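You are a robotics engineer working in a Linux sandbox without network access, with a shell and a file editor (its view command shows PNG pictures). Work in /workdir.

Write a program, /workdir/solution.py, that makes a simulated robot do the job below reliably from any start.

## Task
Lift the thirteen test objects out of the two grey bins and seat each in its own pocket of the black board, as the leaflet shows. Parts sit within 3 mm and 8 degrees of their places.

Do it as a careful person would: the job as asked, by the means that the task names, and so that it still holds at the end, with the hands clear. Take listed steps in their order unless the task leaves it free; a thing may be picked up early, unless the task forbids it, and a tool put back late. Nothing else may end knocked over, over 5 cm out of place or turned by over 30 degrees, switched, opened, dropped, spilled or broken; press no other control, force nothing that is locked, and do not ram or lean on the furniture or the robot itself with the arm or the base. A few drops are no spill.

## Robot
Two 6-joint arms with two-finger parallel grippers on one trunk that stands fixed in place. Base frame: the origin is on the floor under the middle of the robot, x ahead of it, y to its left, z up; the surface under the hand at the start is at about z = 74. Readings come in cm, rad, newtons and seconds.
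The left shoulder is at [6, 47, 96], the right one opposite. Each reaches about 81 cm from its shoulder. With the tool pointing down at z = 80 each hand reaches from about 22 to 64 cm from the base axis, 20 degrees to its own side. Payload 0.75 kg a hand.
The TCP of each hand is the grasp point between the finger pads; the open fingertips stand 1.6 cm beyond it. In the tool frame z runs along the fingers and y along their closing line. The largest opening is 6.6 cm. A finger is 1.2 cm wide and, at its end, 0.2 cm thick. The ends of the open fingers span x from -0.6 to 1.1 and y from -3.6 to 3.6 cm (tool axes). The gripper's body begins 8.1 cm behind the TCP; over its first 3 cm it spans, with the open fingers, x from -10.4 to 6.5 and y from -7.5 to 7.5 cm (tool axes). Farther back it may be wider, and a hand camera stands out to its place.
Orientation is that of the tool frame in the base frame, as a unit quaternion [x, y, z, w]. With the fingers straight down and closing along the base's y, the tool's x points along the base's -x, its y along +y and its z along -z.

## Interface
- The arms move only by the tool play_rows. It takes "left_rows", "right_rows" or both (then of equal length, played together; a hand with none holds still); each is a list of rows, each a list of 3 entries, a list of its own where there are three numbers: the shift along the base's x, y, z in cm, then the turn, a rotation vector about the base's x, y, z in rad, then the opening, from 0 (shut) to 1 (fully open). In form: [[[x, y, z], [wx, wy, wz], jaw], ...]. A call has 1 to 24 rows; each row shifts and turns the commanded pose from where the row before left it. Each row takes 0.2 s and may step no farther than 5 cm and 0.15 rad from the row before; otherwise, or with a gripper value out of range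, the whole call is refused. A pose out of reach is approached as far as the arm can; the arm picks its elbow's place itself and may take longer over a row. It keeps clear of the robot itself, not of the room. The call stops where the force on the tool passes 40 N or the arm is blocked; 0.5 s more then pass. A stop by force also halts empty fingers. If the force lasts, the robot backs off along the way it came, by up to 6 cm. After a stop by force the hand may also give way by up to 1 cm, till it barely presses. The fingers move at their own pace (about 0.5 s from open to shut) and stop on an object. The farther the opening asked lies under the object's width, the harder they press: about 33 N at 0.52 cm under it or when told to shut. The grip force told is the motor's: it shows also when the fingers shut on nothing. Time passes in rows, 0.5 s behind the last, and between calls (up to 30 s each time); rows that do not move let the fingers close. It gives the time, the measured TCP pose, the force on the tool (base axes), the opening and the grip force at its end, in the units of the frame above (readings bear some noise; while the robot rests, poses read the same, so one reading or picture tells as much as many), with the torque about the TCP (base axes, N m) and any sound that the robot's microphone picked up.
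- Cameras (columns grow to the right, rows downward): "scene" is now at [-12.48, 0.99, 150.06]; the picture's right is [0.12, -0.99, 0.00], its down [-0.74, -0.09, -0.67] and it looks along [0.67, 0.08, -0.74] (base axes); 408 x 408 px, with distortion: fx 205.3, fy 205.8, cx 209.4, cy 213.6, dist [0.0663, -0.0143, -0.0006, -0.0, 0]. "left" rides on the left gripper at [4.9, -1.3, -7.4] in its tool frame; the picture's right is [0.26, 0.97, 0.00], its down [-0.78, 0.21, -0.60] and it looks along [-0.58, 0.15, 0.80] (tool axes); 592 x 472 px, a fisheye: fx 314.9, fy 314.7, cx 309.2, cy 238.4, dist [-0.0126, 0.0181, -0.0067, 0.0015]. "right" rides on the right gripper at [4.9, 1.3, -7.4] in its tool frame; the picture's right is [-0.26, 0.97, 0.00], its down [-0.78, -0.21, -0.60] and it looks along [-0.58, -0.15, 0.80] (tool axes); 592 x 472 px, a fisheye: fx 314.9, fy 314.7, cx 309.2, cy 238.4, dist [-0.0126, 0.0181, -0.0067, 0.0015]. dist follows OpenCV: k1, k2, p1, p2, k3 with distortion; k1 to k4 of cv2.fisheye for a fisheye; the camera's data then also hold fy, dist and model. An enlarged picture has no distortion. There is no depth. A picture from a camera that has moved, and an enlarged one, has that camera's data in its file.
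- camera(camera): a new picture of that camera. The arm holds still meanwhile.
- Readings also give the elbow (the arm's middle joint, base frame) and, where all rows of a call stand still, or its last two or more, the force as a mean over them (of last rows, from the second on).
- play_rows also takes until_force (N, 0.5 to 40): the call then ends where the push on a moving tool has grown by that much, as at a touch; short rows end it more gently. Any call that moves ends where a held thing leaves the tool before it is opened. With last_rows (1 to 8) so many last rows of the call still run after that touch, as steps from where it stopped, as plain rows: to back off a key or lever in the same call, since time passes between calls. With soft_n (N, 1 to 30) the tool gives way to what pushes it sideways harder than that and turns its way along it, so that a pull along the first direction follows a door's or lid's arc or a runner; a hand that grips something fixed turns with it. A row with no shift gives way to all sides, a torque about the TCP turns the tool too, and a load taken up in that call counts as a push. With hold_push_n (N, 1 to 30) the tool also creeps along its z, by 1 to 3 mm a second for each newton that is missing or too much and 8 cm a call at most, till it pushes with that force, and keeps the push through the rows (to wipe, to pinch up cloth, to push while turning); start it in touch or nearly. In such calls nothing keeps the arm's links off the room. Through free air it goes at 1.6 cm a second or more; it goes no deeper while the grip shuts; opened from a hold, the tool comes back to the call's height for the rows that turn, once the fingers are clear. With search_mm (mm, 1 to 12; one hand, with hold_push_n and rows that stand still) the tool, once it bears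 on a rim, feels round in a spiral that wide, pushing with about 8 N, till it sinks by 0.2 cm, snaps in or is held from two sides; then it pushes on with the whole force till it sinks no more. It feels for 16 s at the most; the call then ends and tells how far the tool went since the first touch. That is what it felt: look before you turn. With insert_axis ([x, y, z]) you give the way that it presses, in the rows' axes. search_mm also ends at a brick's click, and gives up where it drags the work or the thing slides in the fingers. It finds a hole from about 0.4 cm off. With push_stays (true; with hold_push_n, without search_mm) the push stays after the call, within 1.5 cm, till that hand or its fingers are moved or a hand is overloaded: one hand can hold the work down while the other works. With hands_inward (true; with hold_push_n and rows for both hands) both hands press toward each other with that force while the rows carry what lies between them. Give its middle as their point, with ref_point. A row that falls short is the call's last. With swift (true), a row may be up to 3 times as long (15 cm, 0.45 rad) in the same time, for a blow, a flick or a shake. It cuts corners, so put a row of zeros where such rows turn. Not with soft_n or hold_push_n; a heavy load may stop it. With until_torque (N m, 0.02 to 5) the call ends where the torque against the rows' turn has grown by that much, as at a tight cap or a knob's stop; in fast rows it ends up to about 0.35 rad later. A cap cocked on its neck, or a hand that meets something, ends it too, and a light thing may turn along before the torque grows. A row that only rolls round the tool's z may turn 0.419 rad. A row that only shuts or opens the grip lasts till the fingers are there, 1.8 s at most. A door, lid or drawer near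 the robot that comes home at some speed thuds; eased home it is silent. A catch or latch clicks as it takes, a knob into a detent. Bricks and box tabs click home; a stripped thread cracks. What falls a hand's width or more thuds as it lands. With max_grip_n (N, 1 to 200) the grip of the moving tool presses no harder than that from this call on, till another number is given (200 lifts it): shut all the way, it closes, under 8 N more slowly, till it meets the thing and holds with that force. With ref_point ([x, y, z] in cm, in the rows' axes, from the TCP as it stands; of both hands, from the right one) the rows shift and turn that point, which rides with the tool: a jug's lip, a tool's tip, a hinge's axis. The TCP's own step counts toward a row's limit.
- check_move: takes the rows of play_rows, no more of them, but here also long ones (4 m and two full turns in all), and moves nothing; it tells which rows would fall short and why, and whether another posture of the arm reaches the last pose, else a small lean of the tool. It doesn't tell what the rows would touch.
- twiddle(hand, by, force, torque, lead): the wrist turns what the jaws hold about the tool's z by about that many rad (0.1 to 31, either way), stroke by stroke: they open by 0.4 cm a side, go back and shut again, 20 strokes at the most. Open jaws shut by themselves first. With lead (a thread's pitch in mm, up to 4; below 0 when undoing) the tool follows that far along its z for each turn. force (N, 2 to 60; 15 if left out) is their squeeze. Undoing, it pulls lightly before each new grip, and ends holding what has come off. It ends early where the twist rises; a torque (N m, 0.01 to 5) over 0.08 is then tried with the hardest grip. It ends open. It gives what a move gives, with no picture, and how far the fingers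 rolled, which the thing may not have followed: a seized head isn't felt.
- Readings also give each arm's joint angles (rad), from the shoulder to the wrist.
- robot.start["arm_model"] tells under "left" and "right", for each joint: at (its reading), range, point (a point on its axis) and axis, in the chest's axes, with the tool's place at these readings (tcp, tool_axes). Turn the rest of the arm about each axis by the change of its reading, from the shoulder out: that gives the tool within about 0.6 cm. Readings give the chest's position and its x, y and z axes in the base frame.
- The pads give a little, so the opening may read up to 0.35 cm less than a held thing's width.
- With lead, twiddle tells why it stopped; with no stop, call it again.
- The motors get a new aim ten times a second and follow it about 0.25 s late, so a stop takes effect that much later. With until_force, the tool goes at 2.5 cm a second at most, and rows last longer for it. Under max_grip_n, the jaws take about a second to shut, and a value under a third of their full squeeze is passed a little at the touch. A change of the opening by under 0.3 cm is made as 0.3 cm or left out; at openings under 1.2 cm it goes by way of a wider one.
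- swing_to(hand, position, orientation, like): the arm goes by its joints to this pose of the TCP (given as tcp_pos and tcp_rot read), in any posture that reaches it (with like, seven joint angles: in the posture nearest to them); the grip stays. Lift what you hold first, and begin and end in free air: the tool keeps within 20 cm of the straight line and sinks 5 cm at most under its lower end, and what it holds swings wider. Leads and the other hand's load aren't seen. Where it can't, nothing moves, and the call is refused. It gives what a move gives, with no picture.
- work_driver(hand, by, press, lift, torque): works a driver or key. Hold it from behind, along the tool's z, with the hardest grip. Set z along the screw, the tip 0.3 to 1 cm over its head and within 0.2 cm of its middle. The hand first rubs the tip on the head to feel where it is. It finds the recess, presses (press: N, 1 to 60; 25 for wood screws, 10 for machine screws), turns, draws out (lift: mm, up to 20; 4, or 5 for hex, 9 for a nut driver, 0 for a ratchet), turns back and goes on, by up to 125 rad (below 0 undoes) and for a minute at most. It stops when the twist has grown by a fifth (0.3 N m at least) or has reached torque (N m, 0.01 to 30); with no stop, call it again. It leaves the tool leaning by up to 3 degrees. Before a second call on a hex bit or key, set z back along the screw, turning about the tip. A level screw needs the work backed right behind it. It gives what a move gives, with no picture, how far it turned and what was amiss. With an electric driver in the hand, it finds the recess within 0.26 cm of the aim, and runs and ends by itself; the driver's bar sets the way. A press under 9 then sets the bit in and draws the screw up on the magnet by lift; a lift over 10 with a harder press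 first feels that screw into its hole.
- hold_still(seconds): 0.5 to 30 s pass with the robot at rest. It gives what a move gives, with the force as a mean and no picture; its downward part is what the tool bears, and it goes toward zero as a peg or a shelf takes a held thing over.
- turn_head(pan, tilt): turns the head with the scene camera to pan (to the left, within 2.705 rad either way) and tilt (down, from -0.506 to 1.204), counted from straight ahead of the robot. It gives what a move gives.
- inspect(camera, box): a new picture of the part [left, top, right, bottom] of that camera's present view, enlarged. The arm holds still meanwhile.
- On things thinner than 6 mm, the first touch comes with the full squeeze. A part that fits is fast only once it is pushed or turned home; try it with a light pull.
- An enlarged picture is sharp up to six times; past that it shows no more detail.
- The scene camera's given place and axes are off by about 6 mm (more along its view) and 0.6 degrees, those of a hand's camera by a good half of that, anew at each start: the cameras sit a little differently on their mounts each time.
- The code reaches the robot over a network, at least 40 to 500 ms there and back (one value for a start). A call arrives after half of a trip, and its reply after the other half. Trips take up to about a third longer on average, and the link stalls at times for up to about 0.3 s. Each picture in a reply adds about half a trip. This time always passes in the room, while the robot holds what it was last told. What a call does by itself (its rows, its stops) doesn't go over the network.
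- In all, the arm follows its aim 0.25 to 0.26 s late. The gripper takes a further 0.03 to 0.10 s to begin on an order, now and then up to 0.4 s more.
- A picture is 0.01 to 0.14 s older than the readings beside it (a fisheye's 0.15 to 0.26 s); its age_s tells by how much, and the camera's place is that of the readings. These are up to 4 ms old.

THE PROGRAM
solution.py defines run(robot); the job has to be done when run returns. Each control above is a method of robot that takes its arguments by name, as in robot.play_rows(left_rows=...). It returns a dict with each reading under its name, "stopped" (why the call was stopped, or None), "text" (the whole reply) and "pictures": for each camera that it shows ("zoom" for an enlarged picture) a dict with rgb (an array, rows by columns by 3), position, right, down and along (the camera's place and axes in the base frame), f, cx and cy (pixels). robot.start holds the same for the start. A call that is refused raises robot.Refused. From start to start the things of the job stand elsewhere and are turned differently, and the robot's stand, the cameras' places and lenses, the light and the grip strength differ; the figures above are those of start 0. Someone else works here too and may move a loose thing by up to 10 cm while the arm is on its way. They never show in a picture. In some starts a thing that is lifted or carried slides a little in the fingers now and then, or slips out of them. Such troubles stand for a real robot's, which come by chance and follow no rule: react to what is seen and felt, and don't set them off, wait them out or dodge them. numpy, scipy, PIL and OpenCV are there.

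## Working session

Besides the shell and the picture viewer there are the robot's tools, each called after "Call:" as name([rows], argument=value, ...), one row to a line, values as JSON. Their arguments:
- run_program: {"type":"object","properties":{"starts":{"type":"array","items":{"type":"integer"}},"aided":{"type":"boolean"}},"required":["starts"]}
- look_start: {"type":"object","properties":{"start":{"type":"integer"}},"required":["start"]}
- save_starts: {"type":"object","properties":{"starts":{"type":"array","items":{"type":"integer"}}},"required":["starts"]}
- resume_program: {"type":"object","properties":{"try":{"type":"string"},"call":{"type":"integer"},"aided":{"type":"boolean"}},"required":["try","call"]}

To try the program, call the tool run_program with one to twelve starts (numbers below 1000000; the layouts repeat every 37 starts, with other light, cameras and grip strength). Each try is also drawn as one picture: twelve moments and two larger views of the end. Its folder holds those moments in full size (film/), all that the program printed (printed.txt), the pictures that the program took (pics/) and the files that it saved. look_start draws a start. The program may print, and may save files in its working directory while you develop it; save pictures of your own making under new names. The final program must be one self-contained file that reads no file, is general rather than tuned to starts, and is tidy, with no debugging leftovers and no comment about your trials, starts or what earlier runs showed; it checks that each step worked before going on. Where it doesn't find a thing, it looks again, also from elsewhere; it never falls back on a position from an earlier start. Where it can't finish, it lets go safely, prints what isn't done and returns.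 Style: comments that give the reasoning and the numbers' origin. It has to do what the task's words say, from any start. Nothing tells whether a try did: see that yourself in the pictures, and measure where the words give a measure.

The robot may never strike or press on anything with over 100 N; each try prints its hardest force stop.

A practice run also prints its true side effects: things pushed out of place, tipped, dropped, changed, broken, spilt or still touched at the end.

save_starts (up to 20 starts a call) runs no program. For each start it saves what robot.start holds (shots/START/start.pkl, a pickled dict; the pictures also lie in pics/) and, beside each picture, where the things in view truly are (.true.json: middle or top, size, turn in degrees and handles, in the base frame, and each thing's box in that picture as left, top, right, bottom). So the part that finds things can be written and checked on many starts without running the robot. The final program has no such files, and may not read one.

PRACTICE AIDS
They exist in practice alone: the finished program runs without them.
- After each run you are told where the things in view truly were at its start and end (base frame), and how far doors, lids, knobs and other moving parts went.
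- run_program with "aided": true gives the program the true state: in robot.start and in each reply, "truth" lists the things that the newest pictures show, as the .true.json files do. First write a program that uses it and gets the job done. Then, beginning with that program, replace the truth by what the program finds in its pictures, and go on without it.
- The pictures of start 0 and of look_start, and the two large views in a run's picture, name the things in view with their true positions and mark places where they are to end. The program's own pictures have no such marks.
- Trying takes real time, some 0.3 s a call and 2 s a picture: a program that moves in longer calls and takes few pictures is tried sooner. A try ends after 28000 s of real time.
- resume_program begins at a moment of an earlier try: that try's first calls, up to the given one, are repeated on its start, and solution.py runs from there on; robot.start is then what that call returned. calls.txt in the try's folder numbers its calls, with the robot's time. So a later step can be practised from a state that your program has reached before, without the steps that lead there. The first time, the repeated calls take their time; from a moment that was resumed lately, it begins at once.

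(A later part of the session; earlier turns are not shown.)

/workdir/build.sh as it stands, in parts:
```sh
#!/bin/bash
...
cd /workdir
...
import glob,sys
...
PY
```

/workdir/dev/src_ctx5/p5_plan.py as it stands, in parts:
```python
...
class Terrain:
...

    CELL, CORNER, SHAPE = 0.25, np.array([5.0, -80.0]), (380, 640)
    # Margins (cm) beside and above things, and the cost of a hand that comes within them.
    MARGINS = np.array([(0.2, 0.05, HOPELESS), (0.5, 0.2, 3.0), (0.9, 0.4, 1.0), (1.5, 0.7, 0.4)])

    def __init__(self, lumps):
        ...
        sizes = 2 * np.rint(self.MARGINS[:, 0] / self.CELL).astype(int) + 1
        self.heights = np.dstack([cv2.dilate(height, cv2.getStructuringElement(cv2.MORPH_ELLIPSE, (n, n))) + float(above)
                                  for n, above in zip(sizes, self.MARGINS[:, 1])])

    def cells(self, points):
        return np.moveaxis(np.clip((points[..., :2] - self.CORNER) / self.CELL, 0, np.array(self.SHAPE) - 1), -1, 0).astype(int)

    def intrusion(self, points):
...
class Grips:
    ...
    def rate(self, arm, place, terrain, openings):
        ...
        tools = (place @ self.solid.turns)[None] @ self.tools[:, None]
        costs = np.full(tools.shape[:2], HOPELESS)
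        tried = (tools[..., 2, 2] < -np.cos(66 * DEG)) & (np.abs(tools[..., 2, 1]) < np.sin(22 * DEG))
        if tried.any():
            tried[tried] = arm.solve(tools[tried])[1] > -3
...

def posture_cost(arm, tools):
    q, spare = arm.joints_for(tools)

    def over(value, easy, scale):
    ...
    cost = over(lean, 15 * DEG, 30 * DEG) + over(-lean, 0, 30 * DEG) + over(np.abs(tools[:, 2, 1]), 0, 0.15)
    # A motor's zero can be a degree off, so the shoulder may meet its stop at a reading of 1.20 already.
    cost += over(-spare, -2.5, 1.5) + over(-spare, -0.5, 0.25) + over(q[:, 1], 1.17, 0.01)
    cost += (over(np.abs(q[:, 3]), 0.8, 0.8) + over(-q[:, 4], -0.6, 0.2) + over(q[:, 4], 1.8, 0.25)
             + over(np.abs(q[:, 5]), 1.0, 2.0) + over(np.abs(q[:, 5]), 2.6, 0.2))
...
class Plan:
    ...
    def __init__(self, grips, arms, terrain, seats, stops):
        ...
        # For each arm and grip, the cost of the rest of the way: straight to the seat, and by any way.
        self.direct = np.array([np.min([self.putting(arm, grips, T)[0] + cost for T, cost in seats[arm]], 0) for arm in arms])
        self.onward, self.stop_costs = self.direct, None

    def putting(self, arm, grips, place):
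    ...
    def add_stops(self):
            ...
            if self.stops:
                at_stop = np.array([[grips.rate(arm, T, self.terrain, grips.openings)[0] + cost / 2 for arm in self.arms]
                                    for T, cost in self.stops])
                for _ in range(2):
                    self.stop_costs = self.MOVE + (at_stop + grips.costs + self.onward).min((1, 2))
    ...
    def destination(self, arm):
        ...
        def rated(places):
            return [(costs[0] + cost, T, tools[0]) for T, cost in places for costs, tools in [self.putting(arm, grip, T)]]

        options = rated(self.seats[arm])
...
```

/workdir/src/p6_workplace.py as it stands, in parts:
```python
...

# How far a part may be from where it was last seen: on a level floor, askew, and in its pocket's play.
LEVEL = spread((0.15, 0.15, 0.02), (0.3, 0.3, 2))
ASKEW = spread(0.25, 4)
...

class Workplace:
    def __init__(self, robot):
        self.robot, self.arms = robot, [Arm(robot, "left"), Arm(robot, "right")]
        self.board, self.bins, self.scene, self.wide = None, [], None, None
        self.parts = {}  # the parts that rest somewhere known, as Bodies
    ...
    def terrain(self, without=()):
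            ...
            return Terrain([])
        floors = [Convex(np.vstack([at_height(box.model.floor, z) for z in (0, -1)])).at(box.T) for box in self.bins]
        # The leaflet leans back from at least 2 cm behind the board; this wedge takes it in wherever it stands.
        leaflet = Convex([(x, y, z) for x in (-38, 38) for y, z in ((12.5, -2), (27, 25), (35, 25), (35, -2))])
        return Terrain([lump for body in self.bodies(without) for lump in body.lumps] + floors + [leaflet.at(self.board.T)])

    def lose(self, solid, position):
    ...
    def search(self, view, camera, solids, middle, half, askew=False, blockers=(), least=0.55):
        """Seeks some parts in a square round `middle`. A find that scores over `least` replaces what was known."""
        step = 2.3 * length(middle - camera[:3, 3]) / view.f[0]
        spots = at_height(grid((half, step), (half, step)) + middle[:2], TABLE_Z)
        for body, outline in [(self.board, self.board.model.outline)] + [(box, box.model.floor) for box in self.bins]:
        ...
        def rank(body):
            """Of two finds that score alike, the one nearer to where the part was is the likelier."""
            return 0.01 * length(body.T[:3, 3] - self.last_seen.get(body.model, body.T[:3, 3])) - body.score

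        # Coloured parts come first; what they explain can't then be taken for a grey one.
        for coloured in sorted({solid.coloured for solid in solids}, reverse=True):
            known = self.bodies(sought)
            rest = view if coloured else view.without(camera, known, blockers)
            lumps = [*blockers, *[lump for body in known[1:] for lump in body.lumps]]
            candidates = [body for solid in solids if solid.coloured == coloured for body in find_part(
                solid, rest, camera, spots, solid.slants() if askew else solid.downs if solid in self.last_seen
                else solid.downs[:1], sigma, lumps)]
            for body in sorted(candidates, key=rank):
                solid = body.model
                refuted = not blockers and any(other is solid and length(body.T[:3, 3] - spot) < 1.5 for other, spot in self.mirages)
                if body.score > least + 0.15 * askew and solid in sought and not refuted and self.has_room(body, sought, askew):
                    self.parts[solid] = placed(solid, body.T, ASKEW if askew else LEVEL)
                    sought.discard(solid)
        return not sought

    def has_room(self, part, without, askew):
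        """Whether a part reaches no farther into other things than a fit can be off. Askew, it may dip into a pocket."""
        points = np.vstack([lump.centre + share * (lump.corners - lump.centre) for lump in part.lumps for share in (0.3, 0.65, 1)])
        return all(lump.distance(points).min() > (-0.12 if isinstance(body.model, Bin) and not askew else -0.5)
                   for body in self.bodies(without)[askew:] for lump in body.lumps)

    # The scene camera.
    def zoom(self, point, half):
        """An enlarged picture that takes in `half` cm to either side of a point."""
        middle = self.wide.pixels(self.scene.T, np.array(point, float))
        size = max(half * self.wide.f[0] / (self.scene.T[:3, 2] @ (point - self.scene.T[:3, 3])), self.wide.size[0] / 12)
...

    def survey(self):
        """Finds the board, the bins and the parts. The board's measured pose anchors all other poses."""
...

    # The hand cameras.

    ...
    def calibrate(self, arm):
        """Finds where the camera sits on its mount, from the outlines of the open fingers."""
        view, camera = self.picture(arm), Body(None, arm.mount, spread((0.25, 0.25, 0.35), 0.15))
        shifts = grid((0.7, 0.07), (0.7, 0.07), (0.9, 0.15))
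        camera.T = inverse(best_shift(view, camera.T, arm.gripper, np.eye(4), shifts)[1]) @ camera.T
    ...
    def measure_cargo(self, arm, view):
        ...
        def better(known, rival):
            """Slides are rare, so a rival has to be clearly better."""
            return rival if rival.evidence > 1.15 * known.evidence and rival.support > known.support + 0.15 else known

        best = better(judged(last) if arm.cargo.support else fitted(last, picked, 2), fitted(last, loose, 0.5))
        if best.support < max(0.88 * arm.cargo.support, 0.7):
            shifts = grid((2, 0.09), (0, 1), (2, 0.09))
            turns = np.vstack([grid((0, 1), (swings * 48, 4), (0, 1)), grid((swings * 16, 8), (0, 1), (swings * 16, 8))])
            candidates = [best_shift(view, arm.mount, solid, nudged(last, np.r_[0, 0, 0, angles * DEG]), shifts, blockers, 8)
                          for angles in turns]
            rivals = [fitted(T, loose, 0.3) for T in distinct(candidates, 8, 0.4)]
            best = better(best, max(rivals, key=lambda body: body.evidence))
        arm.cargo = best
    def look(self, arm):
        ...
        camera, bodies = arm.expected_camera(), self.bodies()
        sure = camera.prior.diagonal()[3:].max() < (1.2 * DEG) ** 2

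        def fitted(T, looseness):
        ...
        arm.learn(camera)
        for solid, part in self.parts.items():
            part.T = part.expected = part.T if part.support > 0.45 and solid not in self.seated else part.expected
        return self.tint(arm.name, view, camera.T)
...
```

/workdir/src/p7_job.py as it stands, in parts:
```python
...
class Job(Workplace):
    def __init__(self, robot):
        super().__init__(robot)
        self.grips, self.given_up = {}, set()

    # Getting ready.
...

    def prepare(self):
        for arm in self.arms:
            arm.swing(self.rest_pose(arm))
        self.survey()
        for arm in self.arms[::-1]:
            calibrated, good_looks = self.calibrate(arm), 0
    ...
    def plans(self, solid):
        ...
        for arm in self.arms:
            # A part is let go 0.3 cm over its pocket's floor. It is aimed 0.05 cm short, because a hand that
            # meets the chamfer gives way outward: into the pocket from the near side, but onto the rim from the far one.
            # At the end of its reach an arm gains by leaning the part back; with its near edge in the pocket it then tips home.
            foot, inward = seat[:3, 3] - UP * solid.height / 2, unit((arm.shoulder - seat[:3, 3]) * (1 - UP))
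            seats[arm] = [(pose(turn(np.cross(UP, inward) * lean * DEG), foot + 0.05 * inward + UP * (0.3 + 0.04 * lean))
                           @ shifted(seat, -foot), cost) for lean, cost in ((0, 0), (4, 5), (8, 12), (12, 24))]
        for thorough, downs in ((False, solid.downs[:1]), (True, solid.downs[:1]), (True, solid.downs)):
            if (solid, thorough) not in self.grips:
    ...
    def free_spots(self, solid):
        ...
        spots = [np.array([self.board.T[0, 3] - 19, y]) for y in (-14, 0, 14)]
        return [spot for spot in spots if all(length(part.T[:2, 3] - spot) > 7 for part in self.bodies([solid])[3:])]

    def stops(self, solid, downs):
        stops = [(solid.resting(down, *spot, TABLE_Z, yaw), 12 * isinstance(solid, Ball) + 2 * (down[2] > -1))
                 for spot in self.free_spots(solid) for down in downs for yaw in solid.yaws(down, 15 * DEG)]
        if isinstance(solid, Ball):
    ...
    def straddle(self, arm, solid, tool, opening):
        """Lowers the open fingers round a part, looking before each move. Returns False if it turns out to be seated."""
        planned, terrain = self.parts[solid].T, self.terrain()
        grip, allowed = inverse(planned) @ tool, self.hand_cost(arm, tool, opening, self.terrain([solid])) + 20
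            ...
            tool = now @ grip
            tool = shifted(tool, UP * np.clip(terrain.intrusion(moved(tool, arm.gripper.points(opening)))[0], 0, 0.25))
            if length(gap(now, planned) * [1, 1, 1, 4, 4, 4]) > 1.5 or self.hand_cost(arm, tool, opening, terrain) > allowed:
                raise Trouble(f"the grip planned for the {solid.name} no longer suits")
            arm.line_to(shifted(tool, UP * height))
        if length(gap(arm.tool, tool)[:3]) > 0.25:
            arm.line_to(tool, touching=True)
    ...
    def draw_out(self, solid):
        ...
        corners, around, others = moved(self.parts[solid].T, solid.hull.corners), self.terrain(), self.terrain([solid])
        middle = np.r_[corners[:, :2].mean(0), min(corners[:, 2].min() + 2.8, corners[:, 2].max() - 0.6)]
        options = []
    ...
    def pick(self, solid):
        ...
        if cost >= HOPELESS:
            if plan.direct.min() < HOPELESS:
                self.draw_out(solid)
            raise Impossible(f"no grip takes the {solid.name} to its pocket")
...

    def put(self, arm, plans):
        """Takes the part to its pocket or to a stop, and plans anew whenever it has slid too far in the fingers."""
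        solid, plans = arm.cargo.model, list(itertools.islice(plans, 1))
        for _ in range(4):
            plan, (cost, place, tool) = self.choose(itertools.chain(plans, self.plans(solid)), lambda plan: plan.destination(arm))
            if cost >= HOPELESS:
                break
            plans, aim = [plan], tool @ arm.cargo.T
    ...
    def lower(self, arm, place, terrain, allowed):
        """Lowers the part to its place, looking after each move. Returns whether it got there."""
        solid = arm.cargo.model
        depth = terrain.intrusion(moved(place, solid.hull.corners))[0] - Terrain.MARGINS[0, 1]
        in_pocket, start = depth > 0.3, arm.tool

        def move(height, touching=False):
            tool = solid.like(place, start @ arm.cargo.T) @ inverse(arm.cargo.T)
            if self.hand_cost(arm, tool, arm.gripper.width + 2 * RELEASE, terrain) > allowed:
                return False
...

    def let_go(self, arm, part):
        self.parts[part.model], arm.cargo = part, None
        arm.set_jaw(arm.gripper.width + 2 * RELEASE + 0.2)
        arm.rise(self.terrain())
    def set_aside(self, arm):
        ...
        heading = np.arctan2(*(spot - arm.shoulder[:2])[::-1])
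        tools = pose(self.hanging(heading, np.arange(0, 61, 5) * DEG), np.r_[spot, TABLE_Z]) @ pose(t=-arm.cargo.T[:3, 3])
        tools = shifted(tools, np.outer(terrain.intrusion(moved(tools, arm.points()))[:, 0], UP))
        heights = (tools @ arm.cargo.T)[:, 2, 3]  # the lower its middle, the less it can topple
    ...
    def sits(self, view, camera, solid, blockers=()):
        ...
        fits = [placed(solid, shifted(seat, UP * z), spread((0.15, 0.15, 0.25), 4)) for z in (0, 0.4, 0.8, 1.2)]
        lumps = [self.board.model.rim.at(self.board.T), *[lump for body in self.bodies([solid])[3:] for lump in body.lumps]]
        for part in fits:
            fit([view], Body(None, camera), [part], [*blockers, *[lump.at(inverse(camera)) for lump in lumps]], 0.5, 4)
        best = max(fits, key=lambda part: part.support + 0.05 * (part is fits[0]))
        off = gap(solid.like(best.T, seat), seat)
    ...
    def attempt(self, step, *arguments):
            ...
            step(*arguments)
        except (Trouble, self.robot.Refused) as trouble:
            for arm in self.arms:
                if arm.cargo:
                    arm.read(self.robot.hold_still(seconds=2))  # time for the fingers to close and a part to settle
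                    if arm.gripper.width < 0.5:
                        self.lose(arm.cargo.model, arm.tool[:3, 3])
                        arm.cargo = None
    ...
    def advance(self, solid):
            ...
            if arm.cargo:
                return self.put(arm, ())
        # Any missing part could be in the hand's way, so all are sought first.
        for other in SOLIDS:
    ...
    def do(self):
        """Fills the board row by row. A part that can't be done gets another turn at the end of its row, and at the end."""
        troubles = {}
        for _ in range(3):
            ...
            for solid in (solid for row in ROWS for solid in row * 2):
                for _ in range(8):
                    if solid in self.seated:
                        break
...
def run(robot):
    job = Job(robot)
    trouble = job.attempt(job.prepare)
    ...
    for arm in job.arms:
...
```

```bash
cd /workdir && python - <<'PY'
def patch(path, pairs):
    s = open(path).read()
    for old, new in pairs:
        assert s.count(old) == 1, (path, s.count(old), old)
        s = s.replace(old, new)
    open(path, 'w').write(s)

patch('src/p5_plan.py', [
("""    CELL, CORNER, SHAPE = 0.25, np.array([5.0, -80.0]), (380, 640)
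    # Margins (cm) beside and above things, and the cost of a hand that comes within them.
""", """    CELL, CORNER, SHAPE = 0.25, np.array([5.0, -80.0]), (380, 640)  # a map of all that the arms reach
    # Margins (cm) beside and above things, and the cost of a hand that comes within them.
    # The first is about how well a hand is placed, the last how far a fast one strays.
"""),
("""        self.heights = np.dstack([cv2.dilate(height, cv2.getStructuringElement(cv2.MORPH_ELLIPSE, (n, n))) + float(above)
                                  for n, above in zip(sizes, self.MARGINS[:, 1])])
""", """        discs = [cv2.getStructuringElement(cv2.MORPH_ELLIPSE, (size, size)) for size in sizes]
        self.heights = np.dstack([cv2.dilate(height, disc) for disc in discs]) + np.float32(self.MARGINS[:, 1])
"""),
("""        return np.moveaxis(np.clip((points[..., :2] - self.CORNER) / self.CELL, 0, np.array(self.SHAPE) - 1), -1, 0).astype(int)
""", """        cells = np.clip((points[..., :2] - self.CORNER) / self.CELL, 0, np.array(self.SHAPE) - 1)
        return np.moveaxis(cells, -1, 0).astype(int)
"""),
("""        costs = np.full(tools.shape[:2], HOPELESS)
""", """        costs = np.full(tools.shape[:2], HOPELESS)
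        # A hand that leans by more than 66 degrees, or 22 to the side, would have its body on the table.
"""),
("def posture_cost(arm, tools):\n", 'def posture_cost(arm, tools):\n    """The cost of each of some poses of a hand: nothing where it is easy, then growing with the square."""\n'),
("""    # A motor's zero can be a degree off, so the shoulder may meet its stop at a reading of 1.20 already.
    cost += over(-spare, -2.5, 1.5) + over(-spare, -0.5, 0.25) + over(q[:, 1], 1.17, 0.01)
""", """    # Reach has to be left for corrections. A motor's zero can be a degree off, so the shoulder may
    # meet its stop at a reading of 1.20 already.
    cost += over(-spare, -2.5, 1.5) + over(-spare, -0.5, 0.25) + over(q[:, 1], 1.17, 0.01)
    # The wrist keeps away from its stops, and from being straight, where a small step rolls it far.
"""),
("""        self.direct = np.array([np.min([self.putting(arm, grips, T)[0] + cost for T, cost in seats[arm]], 0) for arm in arms])
""", """        self.direct = np.array([np.min([self.putting(arm, grips, T)[0] + cost for T, cost in seats[arm]], 0)
                                for arm in arms])
"""),
("""                at_stop = np.array([[grips.rate(arm, T, self.terrain, grips.openings)[0] + cost / 2 for arm in self.arms]
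                                    for T, cost in self.stops])
""", """                at_stop = np.array([[grips.rate(arm, T, self.terrain, grips.openings)[0] + cost / 2
                                     for arm in self.arms] for T, cost in self.stops])
"""),
("""            return [(costs[0] + cost, T, tools[0]) for T, cost in places for costs, tools in [self.putting(arm, grip, T)]]
""", """            ratings = [self.putting(arm, grip, T) for T, _ in places]
            return [(costs[0] + cost, T, tools[0]) for (T, cost), (costs, tools) in zip(places, ratings)]
"""),
])

s=open('src/p6_workplace.py').read()
old_survey=s[s.index("    def survey(self):"):s.index("    # The hand cameras.")]
patch('src/p6_workplace.py', [
("""# How far a part may be from where it was last seen: on a level floor, askew, and in its pocket's play.
""", """# How far a part may be from where it was last seen: on a level floor, askew, and in its pocket's play.
"""),
("""class Workplace:
    def __init__""", '''class Workplace:
    """A right fit finds 0.7 to 1 of its edge samples and a wrong one mostly under half; hence the bounds on support."""

    def __init__'''),
("""        floors = [Convex(np.vstack([at_height(box.model.floor, z) for z in (0, -1)])).at(box.T) for box in self.bins]
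""", """        floors = [Convex(np.vstack([at_height(box.model.floor, z) for z in (0, -1)])).at(box.T) for box in self.bins]
"""),
("""        return Terrain([lump for body in self.bodies(without) for lump in body.lumps] + floors + [leaflet.at(self.board.T)])
""", """        lumps = [lump for body in self.bodies(without) for lump in body.lumps]
        return Terrain([*lumps, *floors, leaflet.at(self.board.T)])
"""),
("""        step = 2.3 * length(middle - camera[:3, 3]) / view.f[0]
""", """        step = 2.3 * length(middle - camera[:3, 3]) / view.f[0]  # 2.3 px, about what the edge maps bridge
"""),
("""            return 0.01 * length(body.T[:3, 3] - self.last_seen.get(body.model, body.T[:3, 3])) - body.score

""", """            return 0.01 * length(body.T[:3, 3] - self.last_seen.get(body.model, body.T[:3, 3])) - body.score

        def downs(solid):
            \"\"\"A part that has never been seen is first sought upright, as the kit is set out.\"\"\"
            return solid.slants() if askew else solid.downs if solid in self.last_seen else solid.downs[:1]

        def believed(body):
            \"\"\"There are many more ways to lie askew, and so more chance likenesses, which a higher score keeps out.\"\"\"
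            refuted = not blockers and any(solid is body.model and length(body.T[:3, 3] - spot) < 1.5
                                           for solid, spot in self.mirages)
            return body.score > least + 0.15 * askew and not refuted and self.has_room(body, sought, askew)

"""),
("""            candidates = [body for solid in solids if solid.coloured == coloured for body in find_part(
                solid, rest, camera, spots, solid.slants() if askew else solid.downs if solid in self.last_seen
                else solid.downs[:1], sigma, lumps)]
            for body in sorted(candidates, key=rank):
                solid = body.model
                refuted = not blockers and any(other is solid and length(body.T[:3, 3] - spot) < 1.5 for other, spot in self.mirages)
                if body.score > least + 0.15 * askew and solid in sought and not refuted and self.has_room(body, sought, askew):
                    self.parts[solid] = placed(solid, body.T, ASKEW if askew else LEVEL)
                    sought.discard(solid)
""", """            candidates = [body for solid in solids if solid.coloured == coloured
                          for body in find_part(solid, rest, camera, spots, downs(solid), sigma, lumps)]
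            for body in sorted(candidates, key=rank):
                if body.model in sought and believed(body):
                    self.parts[body.model] = placed(body.model, body.T, ASKEW if askew else LEVEL)
                    sought.discard(body.model)
"""),
('''        """Whether a part reaches no farther into other things than a fit can be off. Askew, it may dip into a pocket."""
        points = np.vstack([lump.centre + share * (lump.corners - lump.centre) for lump in part.lumps for share in (0.3, 0.65, 1)])
''', '''        """Whether a part reaches no deeper into other things than a fit can be off; askew, it may dip into a pocket."""
        points = np.vstack([lump.centre + share * (lump.corners - lump.centre)
                            for lump in part.lumps for share in (0.3, 0.65, 1)])
'''),
('''        """An enlarged picture that takes in `half` cm to either side of a point."""
''', '''        """An enlarged picture that takes in `half` cm to either side of a point; it is sharp up to six times."""
'''),
(old_survey, '''    def find_fixtures(self, pan):
        """Seeks the board and the bins with the head turned by `pan`. Returns a view of each bin if all are found."""
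        self.robot.turn_head(pan=pan, tilt=0.85)  # down at the table 55 cm ahead, in the middle of the arms' reach
        self.wide = View(self.robot.camera(camera="scene")["pictures"]["scene"])
        self.scene = Body(None, self.wide.given, spread(0.8, 0.6))  # as the robot's description says
        found = find_board(self.zoom(np.array([55, 50 * pan, Board.TOP_Z]), 38), self.scene.T, Board())
        if found.support < 0.6:
            return None
        # The board is level and of known height, so what the fit says otherwise is the camera's error.
        level = flat_pose(*found.T[:2, 3], Board.TOP_Z, np.arctan2(found.T[1, 0], found.T[0, 0]))
        self.scene.T = level @ inverse(found.T) @ self.scene.T
        sides = [level @ pose(t=(x, 0, Bin.FLOOR_Z - Board.TOP_Z)) for x in (-Bin.OFFSET, Bin.OFFSET)]
        views, sigma = [self.zoom(T[:3, 3], 20) for T in (level, *sides)], spread((1, 1, 0), (0, 0, 1))
        board = Body(found.model, level, sigma)
        bins = [Body(Bin(), find_bin(view, self.scene.T, side), sigma) for view, side in zip(views[1:], sides)]
        fit(views, self.scene, [board, *bins], looseness=0.3)
        if min(box.support for box in bins) < 0.35:  # their grey rims are faint against the table
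            return None
        self.board, *self.bins = (Body(body.model, body.T) for body in (board, *bins))
        self.seated = board.model.filled
        return views[1:]

    def survey(self):
        """Finds the board, the bins and the parts. The board's measured pose anchors all other poses."""
        views = self.find_fixtures(0) or self.find_fixtures(0.25) or self.find_fixtures(-0.25)
        if not views:
            raise Trouble("the board and its bins aren't in sight")
        # A weak find in one bin is believed only if the other has nothing better.
        for least, (view, box) in itertools.product((0.7, 0.55), zip(views, self.bins)):
            missing = [solid for solid in SOLIDS if solid not in self.parts]
            view = self.tint("scene", view, self.scene.T)
            self.search(view, self.scene.T, missing, box.T[:3, 3], 13, least=least)

'''),
("""        view, camera = self.picture(arm), Body(None, arm.mount, spread((0.25, 0.25, 0.35), 0.15))
""", """        # It is off by "a good half" of the scene camera's 6 mm, and most along its view.
        view, camera = self.picture(arm), Body(None, arm.mount, spread((0.25, 0.25, 0.35), 0.15))
"""),
("""            return rival if rival.evidence > 1.15 * known.evidence and rival.support > known.support + 0.15 else known
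""", """            return rival if rival.evidence > 1.15 * known.evidence and rival.support > known.support + 0.15 else known
"""),
("""            shifts = grid((2, 0.09), (0, 1), (2, 0.09))
            turns = np.vstack([grid((0, 1), (swings * 48, 4), (0, 1)), grid((swings * 16, 8), (0, 1), (swings * 16, 8))])
            candidates = [best_shift(view, arm.mount, solid, nudged(last, np.r_[0, 0, 0, angles * DEG]), shifts, blockers, 8)
                          for angles in turns]
            rivals = [fitted(T, loose, 0.3) for T in distinct(candidates, 8, 0.4)]
""", """            # It seems to have slid, so all that the pads could still hold is swept.
            shifts = grid((2, 0.09), (0, 1), (2, 0.09))
            turns = np.vstack([grid((0, 1), (swings * 48, 4), (0, 1)),
                               grid((swings * 16, 8), (0, 1), (swings * 16, 8))]) * DEG
            candidates = [best_shift(view, arm.mount, solid, T, shifts, blockers, 8)
                          for T in nudged(last, np.c_[0 * turns, turns])]
            rivals = [fitted(T, loose, 0.3) for T in distinct(candidates, 8, 0.4)]
"""),
("""        sure = camera.prior.diagonal()[3:].max() < (1.2 * DEG) ** 2
""", """        sure = camera.prior.diagonal()[3:].max() < (1.2 * DEG) ** 2  # near enough for a fit without a sweep
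"""),
("""        for solid, part in self.parts.items():
            part.T = part.expected =""", """        # A loose part that showed well is now known better than before.
        for solid, part in self.parts.items():
            part.T = part.expected ="""),
])

patch('src/p7_job.py', [
("""        self.grips, self.given_up = {}, set()
""", """        self.grips = {}  # each part's grips, worked out once
        self.given_up = set()  # parts that a whole search didn't find
"""),
("    def prepare(self):\n", '    def prepare(self):\n        """Surveys the table, and shows each hand the board till it has had two good looks at it."""\n'),
("""            # A part is let go 0.3 cm over its pocket's floor. It is aimed 0.05 cm short, because a hand that
            # meets the chamfer gives way outward: into the pocket from the near side, but onto the rim from the far one.
            # At the end of its reach an arm gains by leaning the part back; with its near edge in the pocket it then tips home.
""", """            # A part is let go 0.3 cm over its pocket's floor. It is aimed 0.05 cm short, because a hand that meets
            # the chamfer gives way outward: into the pocket from the near side, but onto the rim from the far one.
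            # At the end of its reach an arm gains by leaning the part back; with its near edge in, it tips home.
"""),
("""            seats[arm] = [(pose(turn(np.cross(UP, inward) * lean * DEG), foot + 0.05 * inward + UP * (0.3 + 0.04 * lean))
                           @ shifted(seat, -foot), cost) for lean, cost in ((0, 0), (4, 5), (8, 12), (12, 24))]
""", """            hinge, aim = np.cross(UP, inward) * DEG, foot + 0.05 * inward + 0.3 * UP
            seats[arm] = [(pose(turn(lean * hinge), aim + 0.04 * lean * UP) @ shifted(seat, -foot), cost)
                          for lean, cost in ((0, 0), (4, 5), (8, 12), (12, 24))]
"""),
("    def stops(self, solid, downs):\n", '    def stops(self, solid, downs):\n        """Poses, with their costs, in which a part can be set down to be taken anew."""\n'),
("""        \"\"\"Lowers the open fingers round a part, looking before each move. Returns False if it turns out to be seated.\"\"\"
""", """        \"\"\"Lowers the open fingers round a part, looking before each move, unless it turns out to be seated.\"\"\"
"""),
("""            tool = shifted(tool, UP * np.clip(terrain.intrusion(moved(tool, arm.gripper.points(opening)))[0], 0, 0.25))
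            if length(gap(now, planned) * [1, 1, 1, 4, 4, 4]) > 1.5 or self.hand_cost(arm, tool, opening, terrain) > allowed:
""", """            tool = shifted(tool, UP * np.clip(terrain.intrusion(moved(tool, arm.gripper.points(opening)))[0], 0, 0.25))
            # The hand follows a part that is up to 1.5 cm or 20 degrees off; any farther, and it is planned anew.
            far_off = length(gap(now, planned) * [1, 1, 1, 4, 4, 4]) > 1.5
            if far_off or self.hand_cost(arm, tool, opening, terrain) > allowed:
"""),
("""        middle = np.r_[corners[:, :2].mean(0), min(""", """        # The tip goes 0.6 cm under the part's top, or over the ball's middle, where a bin's walls have drawn back.
        middle = np.r_[corners[:, :2].mean(0), min("""),
("""            if plan.direct.min() < HOPELESS:
""", """            if plan.direct.min() < HOPELESS:  # its pocket can be reached, so it is where the part lies that hinders
"""),
("""            plan, (cost, place, tool) = self.choose(itertools.chain(plans, self.plans(solid)), lambda plan: plan.destination(arm))
""", """            plan, (cost, place, tool) = self.choose(itertools.chain(plans, self.plans(solid)),
                                                    lambda plan: plan.destination(arm))
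"""),
("""    def put(self, arm, plans):
""", """    def put(self, arm, plans=()):
"""),
("""        solid, plans = arm.cargo.model, list(itertools.islice(plans, 1))
""", """        solid = arm.cargo.model
"""),
("                return self.put(arm, ())\n", "                return self.put(arm)\n"),
("""        def move(height, touching=False):
""", """        def move(height, touching=False):
            \"\"\"Brings the part, as it now lies in the fingers, to `height` over its place, unless that is awkward.\"\"\"
"""),
("    def let_go(self, arm, part):\n", '    def let_go(self, arm, part):\n        """Opens the fingers only a little, to spare the neighbours; 0.2 cm of it is the pads\' give."""\n'),
("""        tools = pose(self.hanging(heading, np.arange(0, 61, 5) * DEG), np.r_[spot, TABLE_Z]) @ pose(t=-arm.cargo.T[:3, 3])
""", """        turns = self.hanging(heading, np.arange(0, 61, 5) * DEG)
        tools = pose(turns, np.r_[spot, TABLE_Z]) @ pose(t=-arm.cargo.T[:3, 3])
"""),
("""        lumps = [self.board.model.rim.at(self.board.T), *[lump for body in self.bodies([solid])[3:] for lump in body.lumps]]
        for part in fits:
            fit([view], Body(None, camera), [part], [*blockers, *[lump.at(inverse(camera)) for lump in lumps]], 0.5, 4)
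""", """        lumps = [lump for other, part in self.parts.items() if other is not solid for lump in part.lumps]
        lumps = [lump.at(inverse(camera)) for lump in (self.board.model.rim.at(self.board.T), *lumps)]
        for part in fits:
            fit([view], Body(None, camera), [part], [*blockers, *lumps], 0.5, 4)
"""),
("""        return [spot for spot in spots if all(length(part.T[:2, 3] - spot) > 7 for part in self.bodies([solid])[3:])]
""", """        others = [part.T[:2, 3] for other, part in self.parts.items() if other is not solid]
        return [spot for spot in spots if all(length(other - spot) > 7 for other in others)]
"""),
("""        except (Trouble, self.robot.Refused) as trouble:
""", """        except (Trouble, self.robot.Refused, np.linalg.LinAlgError) as trouble:
"""),
("""                    arm.read(self.robot.hold_still(seconds=2))  # time for the fingers to close and a part to settle
                    if arm.gripper.width < 0.5:
""", """                    arm.read(self.robot.hold_still(seconds=2))  # time for the fingers to close and a part to settle
                    if arm.empty:
"""),
('''        """Fills the board row by row. A part that can't be done gets another turn at the end of its row, and at the end."""
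''', '''        """Fills the board row by row, and returns what is left undone, with the reasons.

        A part that can't be done gets another turn at the end of its row, and again in two more rounds."""
'''),
("""                for _ in range(8):
""", """                for _ in range(8):  # three moves at the most, and the rest for mishaps
"""),
("""            for arm in self.arms:
                if arm.cargo:
                    self.attempt(self.set_aside, arm)
""", """            for arm in self.arms * 2:
                if arm.cargo:
                    self.attempt(self.set_aside, arm)
"""),
("""    trouble = job.attempt(job.prepare)
""", """    trouble = job.attempt(job.prepare) and job.attempt(job.prepare)  # a second time if the first one fails
"""),
])
PY
./build.sh; awk 'length>120{print FILENAME": "FNR": "length": "$0}' src/p[1-7]*.py
```

```text
src/p6_workplace.py: 107: 121:         size = max(half * self.wide.f[0] / (self.scene.T[:3, 2] @ (point - self.scene.T[:3, 3])), self.wide.size[0] / 12)
```

```bash
cd /workdir && python - <<'PY'
def patch(path, pairs):
    s = open(path).read()
    for old, new in pairs:
        assert s.count(old) == 1, (path, s.count(old), old)
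        s = s.replace(old, new)
    open(path, 'w').write(s)
patch('src/p6_workplace.py', [
("""        size = max(half * self.wide.f[0] / (self.scene.T[:3, 2] @ (point - self.scene.T[:3, 3])), self.wide.size[0] / 12)
""", """        depth = self.scene.T[:3, 2] @ (point - self.scene.T[:3, 3])
        size = max(half * self.wide.f[0] / depth, self.wide.size[0] / 12)
"""),
("""        return all(lump.distance(points).min() > (-0.12 if isinstance(body.model, Bin) and not askew else -0.5)
                   for body in self.bodies(without)[askew:] for lump in body.lumps)
""", """        return all(lump.distance(points).min() > (-0.12 if body in self.bins and not askew else -0.5)
                   for body in self.bodies(without) if not (askew and body is self.board) for lump in body.lumps)
"""),
])
PY
./build.sh; cd dev; cat > b2.py <<'EOF'
"""replay the survey on saved pictures"""
from s1 import *
import glob,json
from PIL import Image
class Replay:
    def __init__(s,run): s.run=run; s.start=R.start; s.n=4
    def pic(s,kind):
        s.n+=1; f=f'{s.run}/pics/{s.n:03d}_{kind}'
        d=json.load(open(f+'.json')); d['rgb']=np.array(Image.open(f+'.png').convert('RGB')); return {'pictures':{kind:d}}
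    def turn_head(s,**k): pass
    def camera(s,camera): return s.pic('scene')
    def inspect(s,**k): return s.pic('zoom')
for run in sorted(g for a in sys.argv[1:] for g in glob.glob(f'/workdir/runs/{a}*')):
    job=Job(Replay(run)); sup=[]; of=sol.fit
    def f(views,cam,bodies,*a,**k):
        r=of(views,cam,bodies,*a,**k)
        if len(views)==3: sup.extend(round(float(b.support),2) for b in bodies)
        return r
    sol.fit=f; t0=time.time(); job.survey(); sol.fit=of
    st=[d for d in pickle.load(open(f'{run}/data.pkl','rb')) if d['kind']=='look'][0]['state']
    print(run[-7:],sup,'%.1fs'%(time.time()-t0),len(job.parts),len(st['parts']),'board',np.abs(job.board.T-st['board']).max().round(2),'bins',[np.abs(b.T-T).max().round(2).item() for b,T in zip(job.bins,st['bins'])],
      'parts',max(length(b.T[:3,3]-st['parts'][s.name][0][:3,3]) for s,b in job.parts.items() if s.name in st['parts']).round(2))
EOF
python b2.py 017 018 020 022 & python c5.py 020_start12 020_start13 020_start14; wait
```

```text
start12 90 t-sh  sup 0.94->0.89 by 0.18 [-0.04 -0.02 -0.08]
start12 161 rubb  sup 0.78->0.98 by 0.28 [ 0.05  0.23 -0.15]
start13 17 oval  sup 0.95->0.86 by 0.40 [ 0.04  0.06 -0.05]
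start13 23 oval  sup 0.93->0.91 by 0.20 [-0.05 -0.03  0.02]
start13 75 bar  sup 0.98->0.99 by 0.40 [-0.03 -0.   -0.39]
start13 141 rubb first sup 0.00->0.64 by 0.21 [-0.    0.09  0.19]
start13 148 rubb  sup 0.89->1.00 by 0.25 [ 0.1  -0.07 -0.03]
start14 35 tria  sup 0.96->0.93 by 0.24 [-0.13  0.1  -0.08]
start14 142 hexa  sup 0.90->0.79 by 0.43 [-0.07  0.03 -0.41]
{'oval': [0.82, 0.87, 0.93], 'tria': [0.86, 0.87, 0.9], 'smal': [0.87, 0.9, 0.96], 'cros': [0.77, 0.79, 0.88], 'bar': [0.91, 0.93, 0.98], 'ball': [0.89, 0.94, 0.97], 't-sh': [0.79, 0.86, 0.89], 'spoo': [0.89, 0.92, 1.0], 'cube': [0.87, 0.91, 0.97], 'rubb': [0.64, 0.72, 0.8], 'hexa': [0.79, 0.83, 0.89], 'half': [0.81, 0.83, 0.88], 'stee': [0.84, 0.88, 0.96]}Traceback (most recent call last):
  File "/workdir/dev/b2.py", line 19, in <module>
    sol.fit=f; t0=time.time(); job.survey(); sol.fit=of
                               ~~~~~~~~~~^^
  File "/workdir/dev/sol.py", line 1458, in survey
    views = self.find_fixtures(0) or self.find_fixtures(0.25) or self.find_fixtures(-0.25)
            ~~~~~~~~~~~~~~~~~~^^^
  File "/workdir/dev/sol.py", line 1446, in find_fixtures
    views, sigma = [self.zoom(T[:3, 3], 20) for T in (level, *sides)], spread((1, 1, 0), (0, 0, 1))
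                    ~~~~~~~~~^^^^^^^^^^^^^^
  File "/workdir/dev/sol.py", line 1432, in zoom
    return View(self.robot.inspect(camera="scene", box=box)["pictures"]["zoom"])
                ~~~~~~~~~~~~~~~~~~^^^^^^^^^^^^^^^^^^^^^^^^^
  File "/workdir/dev/b2.py", line 12, in inspect
    def inspect(s,**k): return s.pic('zoom')
                               ~~~~~^^^^^^^^
  File "/workdir/dev/b2.py", line 9, in pic
    d=json.load(open(f+'.json')); d['rgb']=np.array(Image.open(f+'.png').convert('RGB')); return {'pictures':{kind:d}}
                ~~~~^^^^^^^^^^^
FileNotFoundError: [Errno 2] No such file or directory: '/workdir/runs/017_start38/pics/008_zoom.json'
```

```bash
cd /workdir/dev; ls ../runs/017_start38/pics | grep json | head -12 | tr '\n' ' '; python - <<'PY'
s=open('b2.py').read()
s=s.replace("s.n=4","s.files=[f[:-5] for f in sorted(glob.glob(f'{run}/pics/*.json')) if '/000_' not in f]").replace("s.n+=1; f=f'{s.run}/pics/{s.n:03d}_{kind}'","f=s.files.pop(0); assert f.endswith(kind),f")
open('b2.py','w').write(s)
PY
python b2.py 017 018 > /tmp/a.txt 2>&1 & python b2.py 020 022; wait; cat /tmp/a.txt
```

```text
000_left.json 000_right.json 000_scene.json 005_scene.json 006_zoom.json 007_zoom.json 009_zoom.json 010_zoom.json 011_right.json 016_right.json 019_right.json 020_left.json start12 [0.92, 0.86, 0.89] 15.4s 13 13 board 0.05 bins [0.05, 0.05] parts 0.05
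start13 [0.93, 0.84, 0.8] 12.0s 13 13 board 0.0 bins [0.0, 0.0] parts 0.0
start14 [0.92, 0.86, 0.82] 14.0s 13 13 board 0.25 bins [0.11, 0.41] parts 0.32
start15 [0.93, 0.85, 0.8] 12.8s 13 13 board 0.04 bins [0.05, 0.04] parts 0.06
start16 [0.93, 0.88, 0.75] 10.3s 13 13 board 0.0 bins [0.0, 0.0] parts 0.0
start17 [0.9, 0.88, 0.8] 12.6s 13 13 board 0.0 bins [0.0, 0.0] parts 0.0
start18 [0.93, 0.84, 0.89] 13.6s 13 13 board 0.0 bins [0.0, 0.0] parts 0.0
start19 [0.91, 0.88, 0.74] 11.8s 13 13 board 0.0 bins [0.0, 0.0] parts 0.0
start20 [0.91, 0.84, 0.79] 7.9s 13 13 board 0.05 bins [0.05, 0.05] parts 0.05
start21 [0.93, 0.84, 0.75] 6.8s 13 13 board 0.05 bins [0.05, 0.05] parts 0.05
start22 [0.93, 0.81, 0.91] 10.7s 13 13 board 0.0 bins [0.0, 0.0] parts 0.0
start53 [0.92, 0.88, 0.72] 7.9s 13 13 board 0.0 bins [0.0, 0.0] parts 0.01
start38 [0.93, 0.82, 0.65] 14.4s 13 13 board 0.0 bins [0.0, 0.0] parts 0.0
start39 [0.92, 0.84, 0.76] 14.0s 13 13 board 0.0 bins [0.0, 0.0] parts 0.01
start40 [0.94, 0.84, 0.87] 12.7s 13 13 board 0.0 bins [0.0, 0.0] parts 0.0
start41 [0.92, 0.79, 0.75] 12.1s 13 13 board 0.05 bins [0.05, 0.05] parts 0.05
start42 [0.91, 0.86, 0.76] 10.9s 13 13 board 0.0 bins [0.0, 0.0] parts 0.0
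start44 [0.93, 0.88, 0.83] 11.8s 13 13 board 0.0 bins [0.0, 0.0] parts 0.0
start45 [0.92, 0.86, 0.73] 13.2s 13 13 board 0.04 bins [0.05, 0.04] parts 0.44
start46 [0.91, 0.87, 0.67] 9.3s 13 13 board 0.0 bins [0.0, 0.0] parts 0.0
start48 [0.92, 0.82, 0.86] 9.5s 13 13 board 0.05 bins [0.05, 0.05] parts 0.05
```

```bash
cd /workdir && ./build.sh dev && ls dev/tweak.py 2>&1
```

```text
ls: cannot access 'dev/tweak.py': No such file or directory
```

Call:
run_program(starts=[121,23,24,25,26,111])

```text
start 121: the program ran to its end; ended at 1152 s after 519 calls; force stops 0; side effects: none; picture: runs/023_start121/film.png
truly, at the start (base frame, cm): cross block middle [61.9, -22.0, 76.0], turned -126.0 degrees; small skittle middle [63.7, 49.1, 77.6], turned -70.0 degrees; triangle block middle [53.1, -29.2, 76.0], turned -129.0 degrees; oval block middle [49.7, 31.4, 75.9], turned 138.0 degrees; test cube middle [70.1, -22.4, 76.0], turned 144.0 degrees; wooden spool middle [64.5, -29.9, 76.6], turned 47.0 degrees; t-shaped block middle [56.5, 32.7, 76.0], turned 68.0 degrees; wooden ball middle [56.7, 39.2, 76.5], turned -91.0 degrees; test bar middle [51.4, -20.2, 75.9], turned -121.0 degrees; steel cylinder middle [64.2, 32.9, 76.8], turned -170.0 degrees; half-round block middle [67.7, 43.3, 76.0], turned 119.0 degrees; hexagon block middle [54.1, 45.4, 76.1], turned -103.0 degrees; rubber slab middle [60.1, -36.6, 75.8], turned -8.0 degrees
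truly, at the end (base frame, cm): cross block middle [67.1, 15.6, 76.2], turned 0.0 degrees; small skittle middle [67.1, 8.5, 77.8], turned -170.0 degrees; triangle block middle [67.7, 1.5, 76.2], turned -91.0 degrees; oval block middle [67.0, -5.4, 76.1], turned -92.0 degrees; test cube middle [60.0, 19.0, 76.2], turned -90.0 degrees; wooden spool middle [59.9, 12.0, 76.8], turned 147.0 degrees; t-shaped block middle [59.2, 5.0, 76.2], turned -89.0 degrees; wooden ball middle [60.0, -2.0, 76.7], turned -78.0 degrees; test bar middle [60.0, -8.9, 76.1], turned 90.0 degrees; steel cylinder middle [53.0, 15.5, 77.0], turned -101.0 degrees; half-round block middle [53.2, 8.6, 76.2], turned -90.0 degrees; hexagon block middle [53.1, 1.5, 76.3], turned -90.0 degrees; rubber slab middle [53.0, -5.6, 76.0], turned 90.0 degrees
All thirteen parts are seated.

start 23: the program ran to its end; ended at 1054 s after 463 calls; force stops 0; side effects: none; picture: runs/023_start23/film.png
truly, at the start (base frame, cm): cross block middle [57.7, -29.1, 76.0], turned 64.0 degrees; small skittle middle [58.3, 44.7, 77.6], turned 173.0 degrees; triangle block middle [48.1, -37.5, 76.0], turned 119.0 degrees; oval block middle [47.7, 38.0, 75.9], turned -47.0 degrees; test cube middle [63.7, -22.3, 76.0], turned -106.0 degrees; wooden spool middle [57.5, -22.3, 76.6], turned -77.0 degrees; t-shaped block middle [61.0, 34.9, 76.0], turned 5.0 degrees; wooden ball middle [54.6, 38.2, 76.5], turned -103.0 degrees; test bar middle [47.6, -24.5, 75.9], turned -139.0 degrees; steel cylinder middle [52.5, 28.4, 76.8], turned 143.0 degrees; half-round block middle [64.8, 42.5, 76.0], turned 166.0 degrees; hexagon block middle [50.9, 46.4, 76.1], turned -70.0 degrees; rubber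 slab middle [61.8, -36.3, 75.8], turned 151.0 degrees
truly, at the end (base frame, cm): cross block middle [61.9, 15.5, 76.2], turned -180.0 degrees; small skittle middle [62.0, 8.6, 77.8], turned -166.0 degrees; triangle block middle [61.6, 1.1, 76.2], turned 150.0 degrees; oval block middle [62.0, -5.5, 76.1], turned -88.0 degrees; test cube middle [55.0, 19.1, 76.2], turned 90.0 degrees; wooden spool middle [54.9, 12.1, 76.8], turned -29.0 degrees; t-shaped block middle [54.1, 5.1, 76.2], turned -90.0 degrees; wooden ball middle [55.0, -1.9, 76.7], turned -173.0 degrees; test bar middle [55.0, -9.0, 76.1], turned 90.0 degrees; steel cylinder middle [47.9, 15.6, 77.0], turned -116.0 degrees; half-round block middle [48.1, 8.4, 76.2], turned -90.0 degrees; hexagon block middle [48.0, 1.5, 76.3], turned -151.0 degrees; rubber slab middle [47.9, -5.5, 76.0], turned -90.0 degrees
All thirteen parts are seated.

start 24: the program ran to its end; ended at 1173 s after 533 calls; force stops 0; side effects: none; picture: runs/023_start24/film.png
truly, at the start (base frame, cm): cross block middle [60.6, -28.1, 76.0], turned 14.0 degrees; small skittle middle [63.3, 42.0, 77.6], turned 153.0 degrees; triangle block middle [44.5, -34.0, 76.0], turned 104.0 degrees; oval block middle [56.4, 33.0, 75.9], turned 19.0 degrees; test cube middle [62.6, -21.4, 76.0], turned -176.0 degrees; wooden spool middle [50.6, -35.0, 76.6], turned -76.0 degrees; t-shaped block middle [45.3, 33.2, 76.0], turned -14.0 degrees; wooden ball middle [52.4, 39.4, 76.5], turned -79.0 degrees; test bar middle [50.0, -23.4, 75.9], turned 32.0 degrees; steel cylinder middle [46.9, 27.6, 76.8], turned -140.0 degrees; half-round block middle [64.4, 32.9, 76.0], turned -126.0 degrees; hexagon block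 middle [46.2, 46.3, 76.1], turned 118.0 degrees; rubber slab middle [58.9, -36.0, 75.8], turned -136.0 degrees
truly, at the end (base frame, cm): cross block middle [62.0, 15.5, 76.2], turned 0.0 degrees; small skittle middle [61.9, 8.6, 77.8], turned 89.0 degrees; triangle block middle [61.8, 0.9, 76.2], turned 150.0 degrees; oval block middle [62.1, -5.5, 76.1], turned -92.0 degrees; test cube middle [54.9, 19.1, 76.2], turned -90.0 degrees; wooden spool middle [55.0, 12.0, 76.8], turned 23.0 degrees; t-shaped block middle [54.2, 5.0, 76.2], turned -90.0 degrees; wooden ball middle [55.1, -1.8, 76.7], turned -170.0 degrees; test bar middle [55.0, -8.9, 76.1], turned 91.0 degrees; steel cylinder middle [47.9, 15.6, 77.0], turned -110.0 degrees; half-round block middle [48.1, 8.6, 76.2], turned -90.0 degrees; hexagon block middle [48.0, 1.5, 76.3], turned 90.0 degrees; rubber slab middle [47.9, -5.5, 76.0], turned -90.0 degrees
All thirteen parts are seated.

start 25: the program ran to its end; ended at 1000 s after 462 calls; force stops 0; side effects: none; picture: runs/023_start25/film.png
truly, at the start (base frame, cm): cross block middle [62.4, -25.4, 76.0], turned -67.0 degrees; small skittle middle [63.7, 50.8, 77.6], turned 169.0 degrees; triangle block middle [60.4, -32.2, 76.0], turned 85.0 degrees; oval block middle [54.8, 46.8, 75.9], turned -110.0 degrees; test cube middle [53.9, -18.3, 76.0], turned -14.0 degrees; wooden spool middle [47.1, -23.8, 76.6], turned 104.0 degrees; t-shaped block middle [64.6, 35.4, 76.0], turned 149.0 degrees; wooden ball middle [54.7, 37.6, 76.5], turned 50.0 degrees; test bar middle [47.0, -14.7, 75.9], turned 101.0 degrees; steel cylinder middle [46.7, 35.4, 76.8], turned -81.0 degrees; half-round block middle [61.4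, 44.3, 76.0], turned 163.0 degrees; hexagon block middle [47.6, 46.2, 76.1], turned -80.0 degrees; rubber slab middle [60.7, -16.6, 75.8], turned 164.0 degrees
truly, at the end (base frame, cm): cross block middle [61.9, 20.5, 76.2], turned 90.0 degrees; small skittle middle [62.0, 13.6, 77.8], turned 91.0 degrees; triangle block middle [61.8, 7.1, 76.2], turned 30.0 degrees; oval block middle [61.9, -0.5, 76.1], turned -90.0 degrees; test cube middle [55.0, 23.9, 76.2], turned -90.0 degrees; wooden spool middle [55.0, 17.1, 76.8], turned 96.0 degrees; t-shaped block middle [54.2, 9.9, 76.2], turned -91.0 degrees; wooden ball middle [55.1, 3.0, 76.7], turned 31.0 degrees; test bar middle [54.9, -4.0, 76.1], turned 89.0 degrees; steel cylinder middle [48.0, 20.6, 77.0], turned 170.0 degrees; half-round block middle [48.1, 13.6, 76.2], turned -89.0 degrees; hexagon block middle [48.0, 6.5, 76.3], turned -149.0 degrees; rubber slab middle [47.9, -0.5, 76.0], turned -90.0 degrees
All thirteen parts are seated.

start 26: the program ran to its end; ended at 951 s after 449 calls; force stops 0; side effects: none; picture: runs/023_start26/film.png
truly, at the start (base frame, cm): cross block middle [64.4, -33.6, 76.0], turned -108.0 degrees; small skittle middle [47.0, 45.5, 77.6], turned 75.0 degrees; triangle block middle [50.7, -28.8, 76.0], turned -127.0 degrees; oval block middle [51.9, 33.5, 75.9], turned 0.0 degrees; test cube middle [61.3, -25.8, 76.0], turned -6.0 degrees; wooden spool middle [46.6, -37.9, 76.6], turned -131.0 degrees; t-shaped block middle [61.9, 31.9, 76.0], turned -119.0 degrees; wooden ball middle [58.7, 46.5, 76.5], turned -149.0 degrees; test bar middle [49.8, -21.7, 75.9], turned 180.0 degrees; steel cylinder middle [50.1, 28.2, 76.8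], turned 153.0 degrees; half-round block middle [59.8, 38.9, 76.0], turned 98.0 degrees; hexagon block middle [51.9, 39.6, 76.1], turned 28.0 degrees; rubber slab middle [58.0, -31.6, 75.8], turned -59.0 degrees
truly, at the end (base frame, cm): cross block middle [62.0, 15.5, 76.2], turned 90.0 degrees; small skittle middle [62.0, 8.6, 77.8], turned -35.0 degrees; triangle block middle [61.7, 1.0, 76.2], turned 150.0 degrees; oval block middle [62.0, -5.5, 76.1], turned -89.0 degrees; test cube middle [55.1, 18.9, 76.2], turned 90.0 degrees; wooden spool middle [54.9, 12.0, 76.8], turned -151.0 degrees; t-shaped block middle [54.3, 5.0, 76.2], turned -90.0 degrees; wooden ball middle [55.0, -2.0, 76.7], turned 97.0 degrees; test bar middle [55.0, -8.9, 76.1], turned -91.0 degrees; steel cylinder middle [48.0, 15.5, 77.0], turned 175.0 degrees; half-round block middle [48.1, 8.6, 76.2], turned -90.0 degrees; hexagon block middle [47.9, 1.5, 76.3], turned -30.0 degrees; rubber slab middle [48.0, -5.5, 76.0], turned 88.0 degrees
All thirteen parts are seated.

start 111: the program ran to its end; ended at 997 s after 455 calls; force stops 0; side effects: none; picture: runs/023_start111/film.png
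truly, at the start (base frame, cm): cross block middle [62.7, -32.3, 76.0], turned 93.0 degrees; small skittle middle [45.6, 45.3, 77.6], turned 164.0 degrees; triangle block middle [64.1, -21.2, 76.0], turned 180.0 degrees; oval block middle [53.4, 43.7, 75.9], turned -172.0 degrees; test cube middle [56.1, -35.3, 76.0], turned 142.0 degrees; wooden spool middle [48.5, -28.6, 76.6], turned 90.0 degrees; t-shaped block middle [62.2, 35.2, 76.0], turned -95.0 degrees; wooden ball middle [49.0, 37.3, 76.5], turned -70.0 degrees; test bar middle [57.0, -19.5, 75.9], turned 9.0 degrees; steel cylinder middle [55.8, 29.9, 76.8], turned -102.0 degrees; half-round block middle [49.0, 28.0, 76.0], turned 168.0 degrees; hexagon block middle [62.2, 45.6, 76.1], turned 20.0 degrees; rubber slab middle [52.6, -23.7, 75.8], turned -7.0 degrees
truly, at the end (base frame, cm): cross block middle [62.1, 15.6, 76.2], turned -90.0 degrees; small skittle middle [62.0, 8.5, 77.8], turned -107.0 degrees; triangle block middle [61.8, 0.9, 76.2], turned 150.0 degrees; oval block middle [62.0, -5.5, 76.1], turned 91.0 degrees; test cube middle [54.9, 19.1, 76.2], turned -180.0 degrees; wooden spool middle [55.0, 12.0, 76.8], turned -20.0 degrees; t-shaped block middle [54.2, 5.1, 76.2], turned -90.0 degrees; wooden ball middle [54.9, -2.0, 76.7], turned -123.0 degrees; test bar middle [55.0, -9.1, 76.1], turned -90.0 degrees; steel cylinder middle [48.0, 15.5, 77.0], turned -173.0 degrees; half-round block middle [48.1, 8.5, 76.2], turned -90.0 degrees; hexagon block middle [47.9, 1.5, 76.3], turned -30.0 degrees; rubber slab middle [47.9, -5.5, 76.0], turned 91.0 degrees
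All thirteen parts are seated.
```

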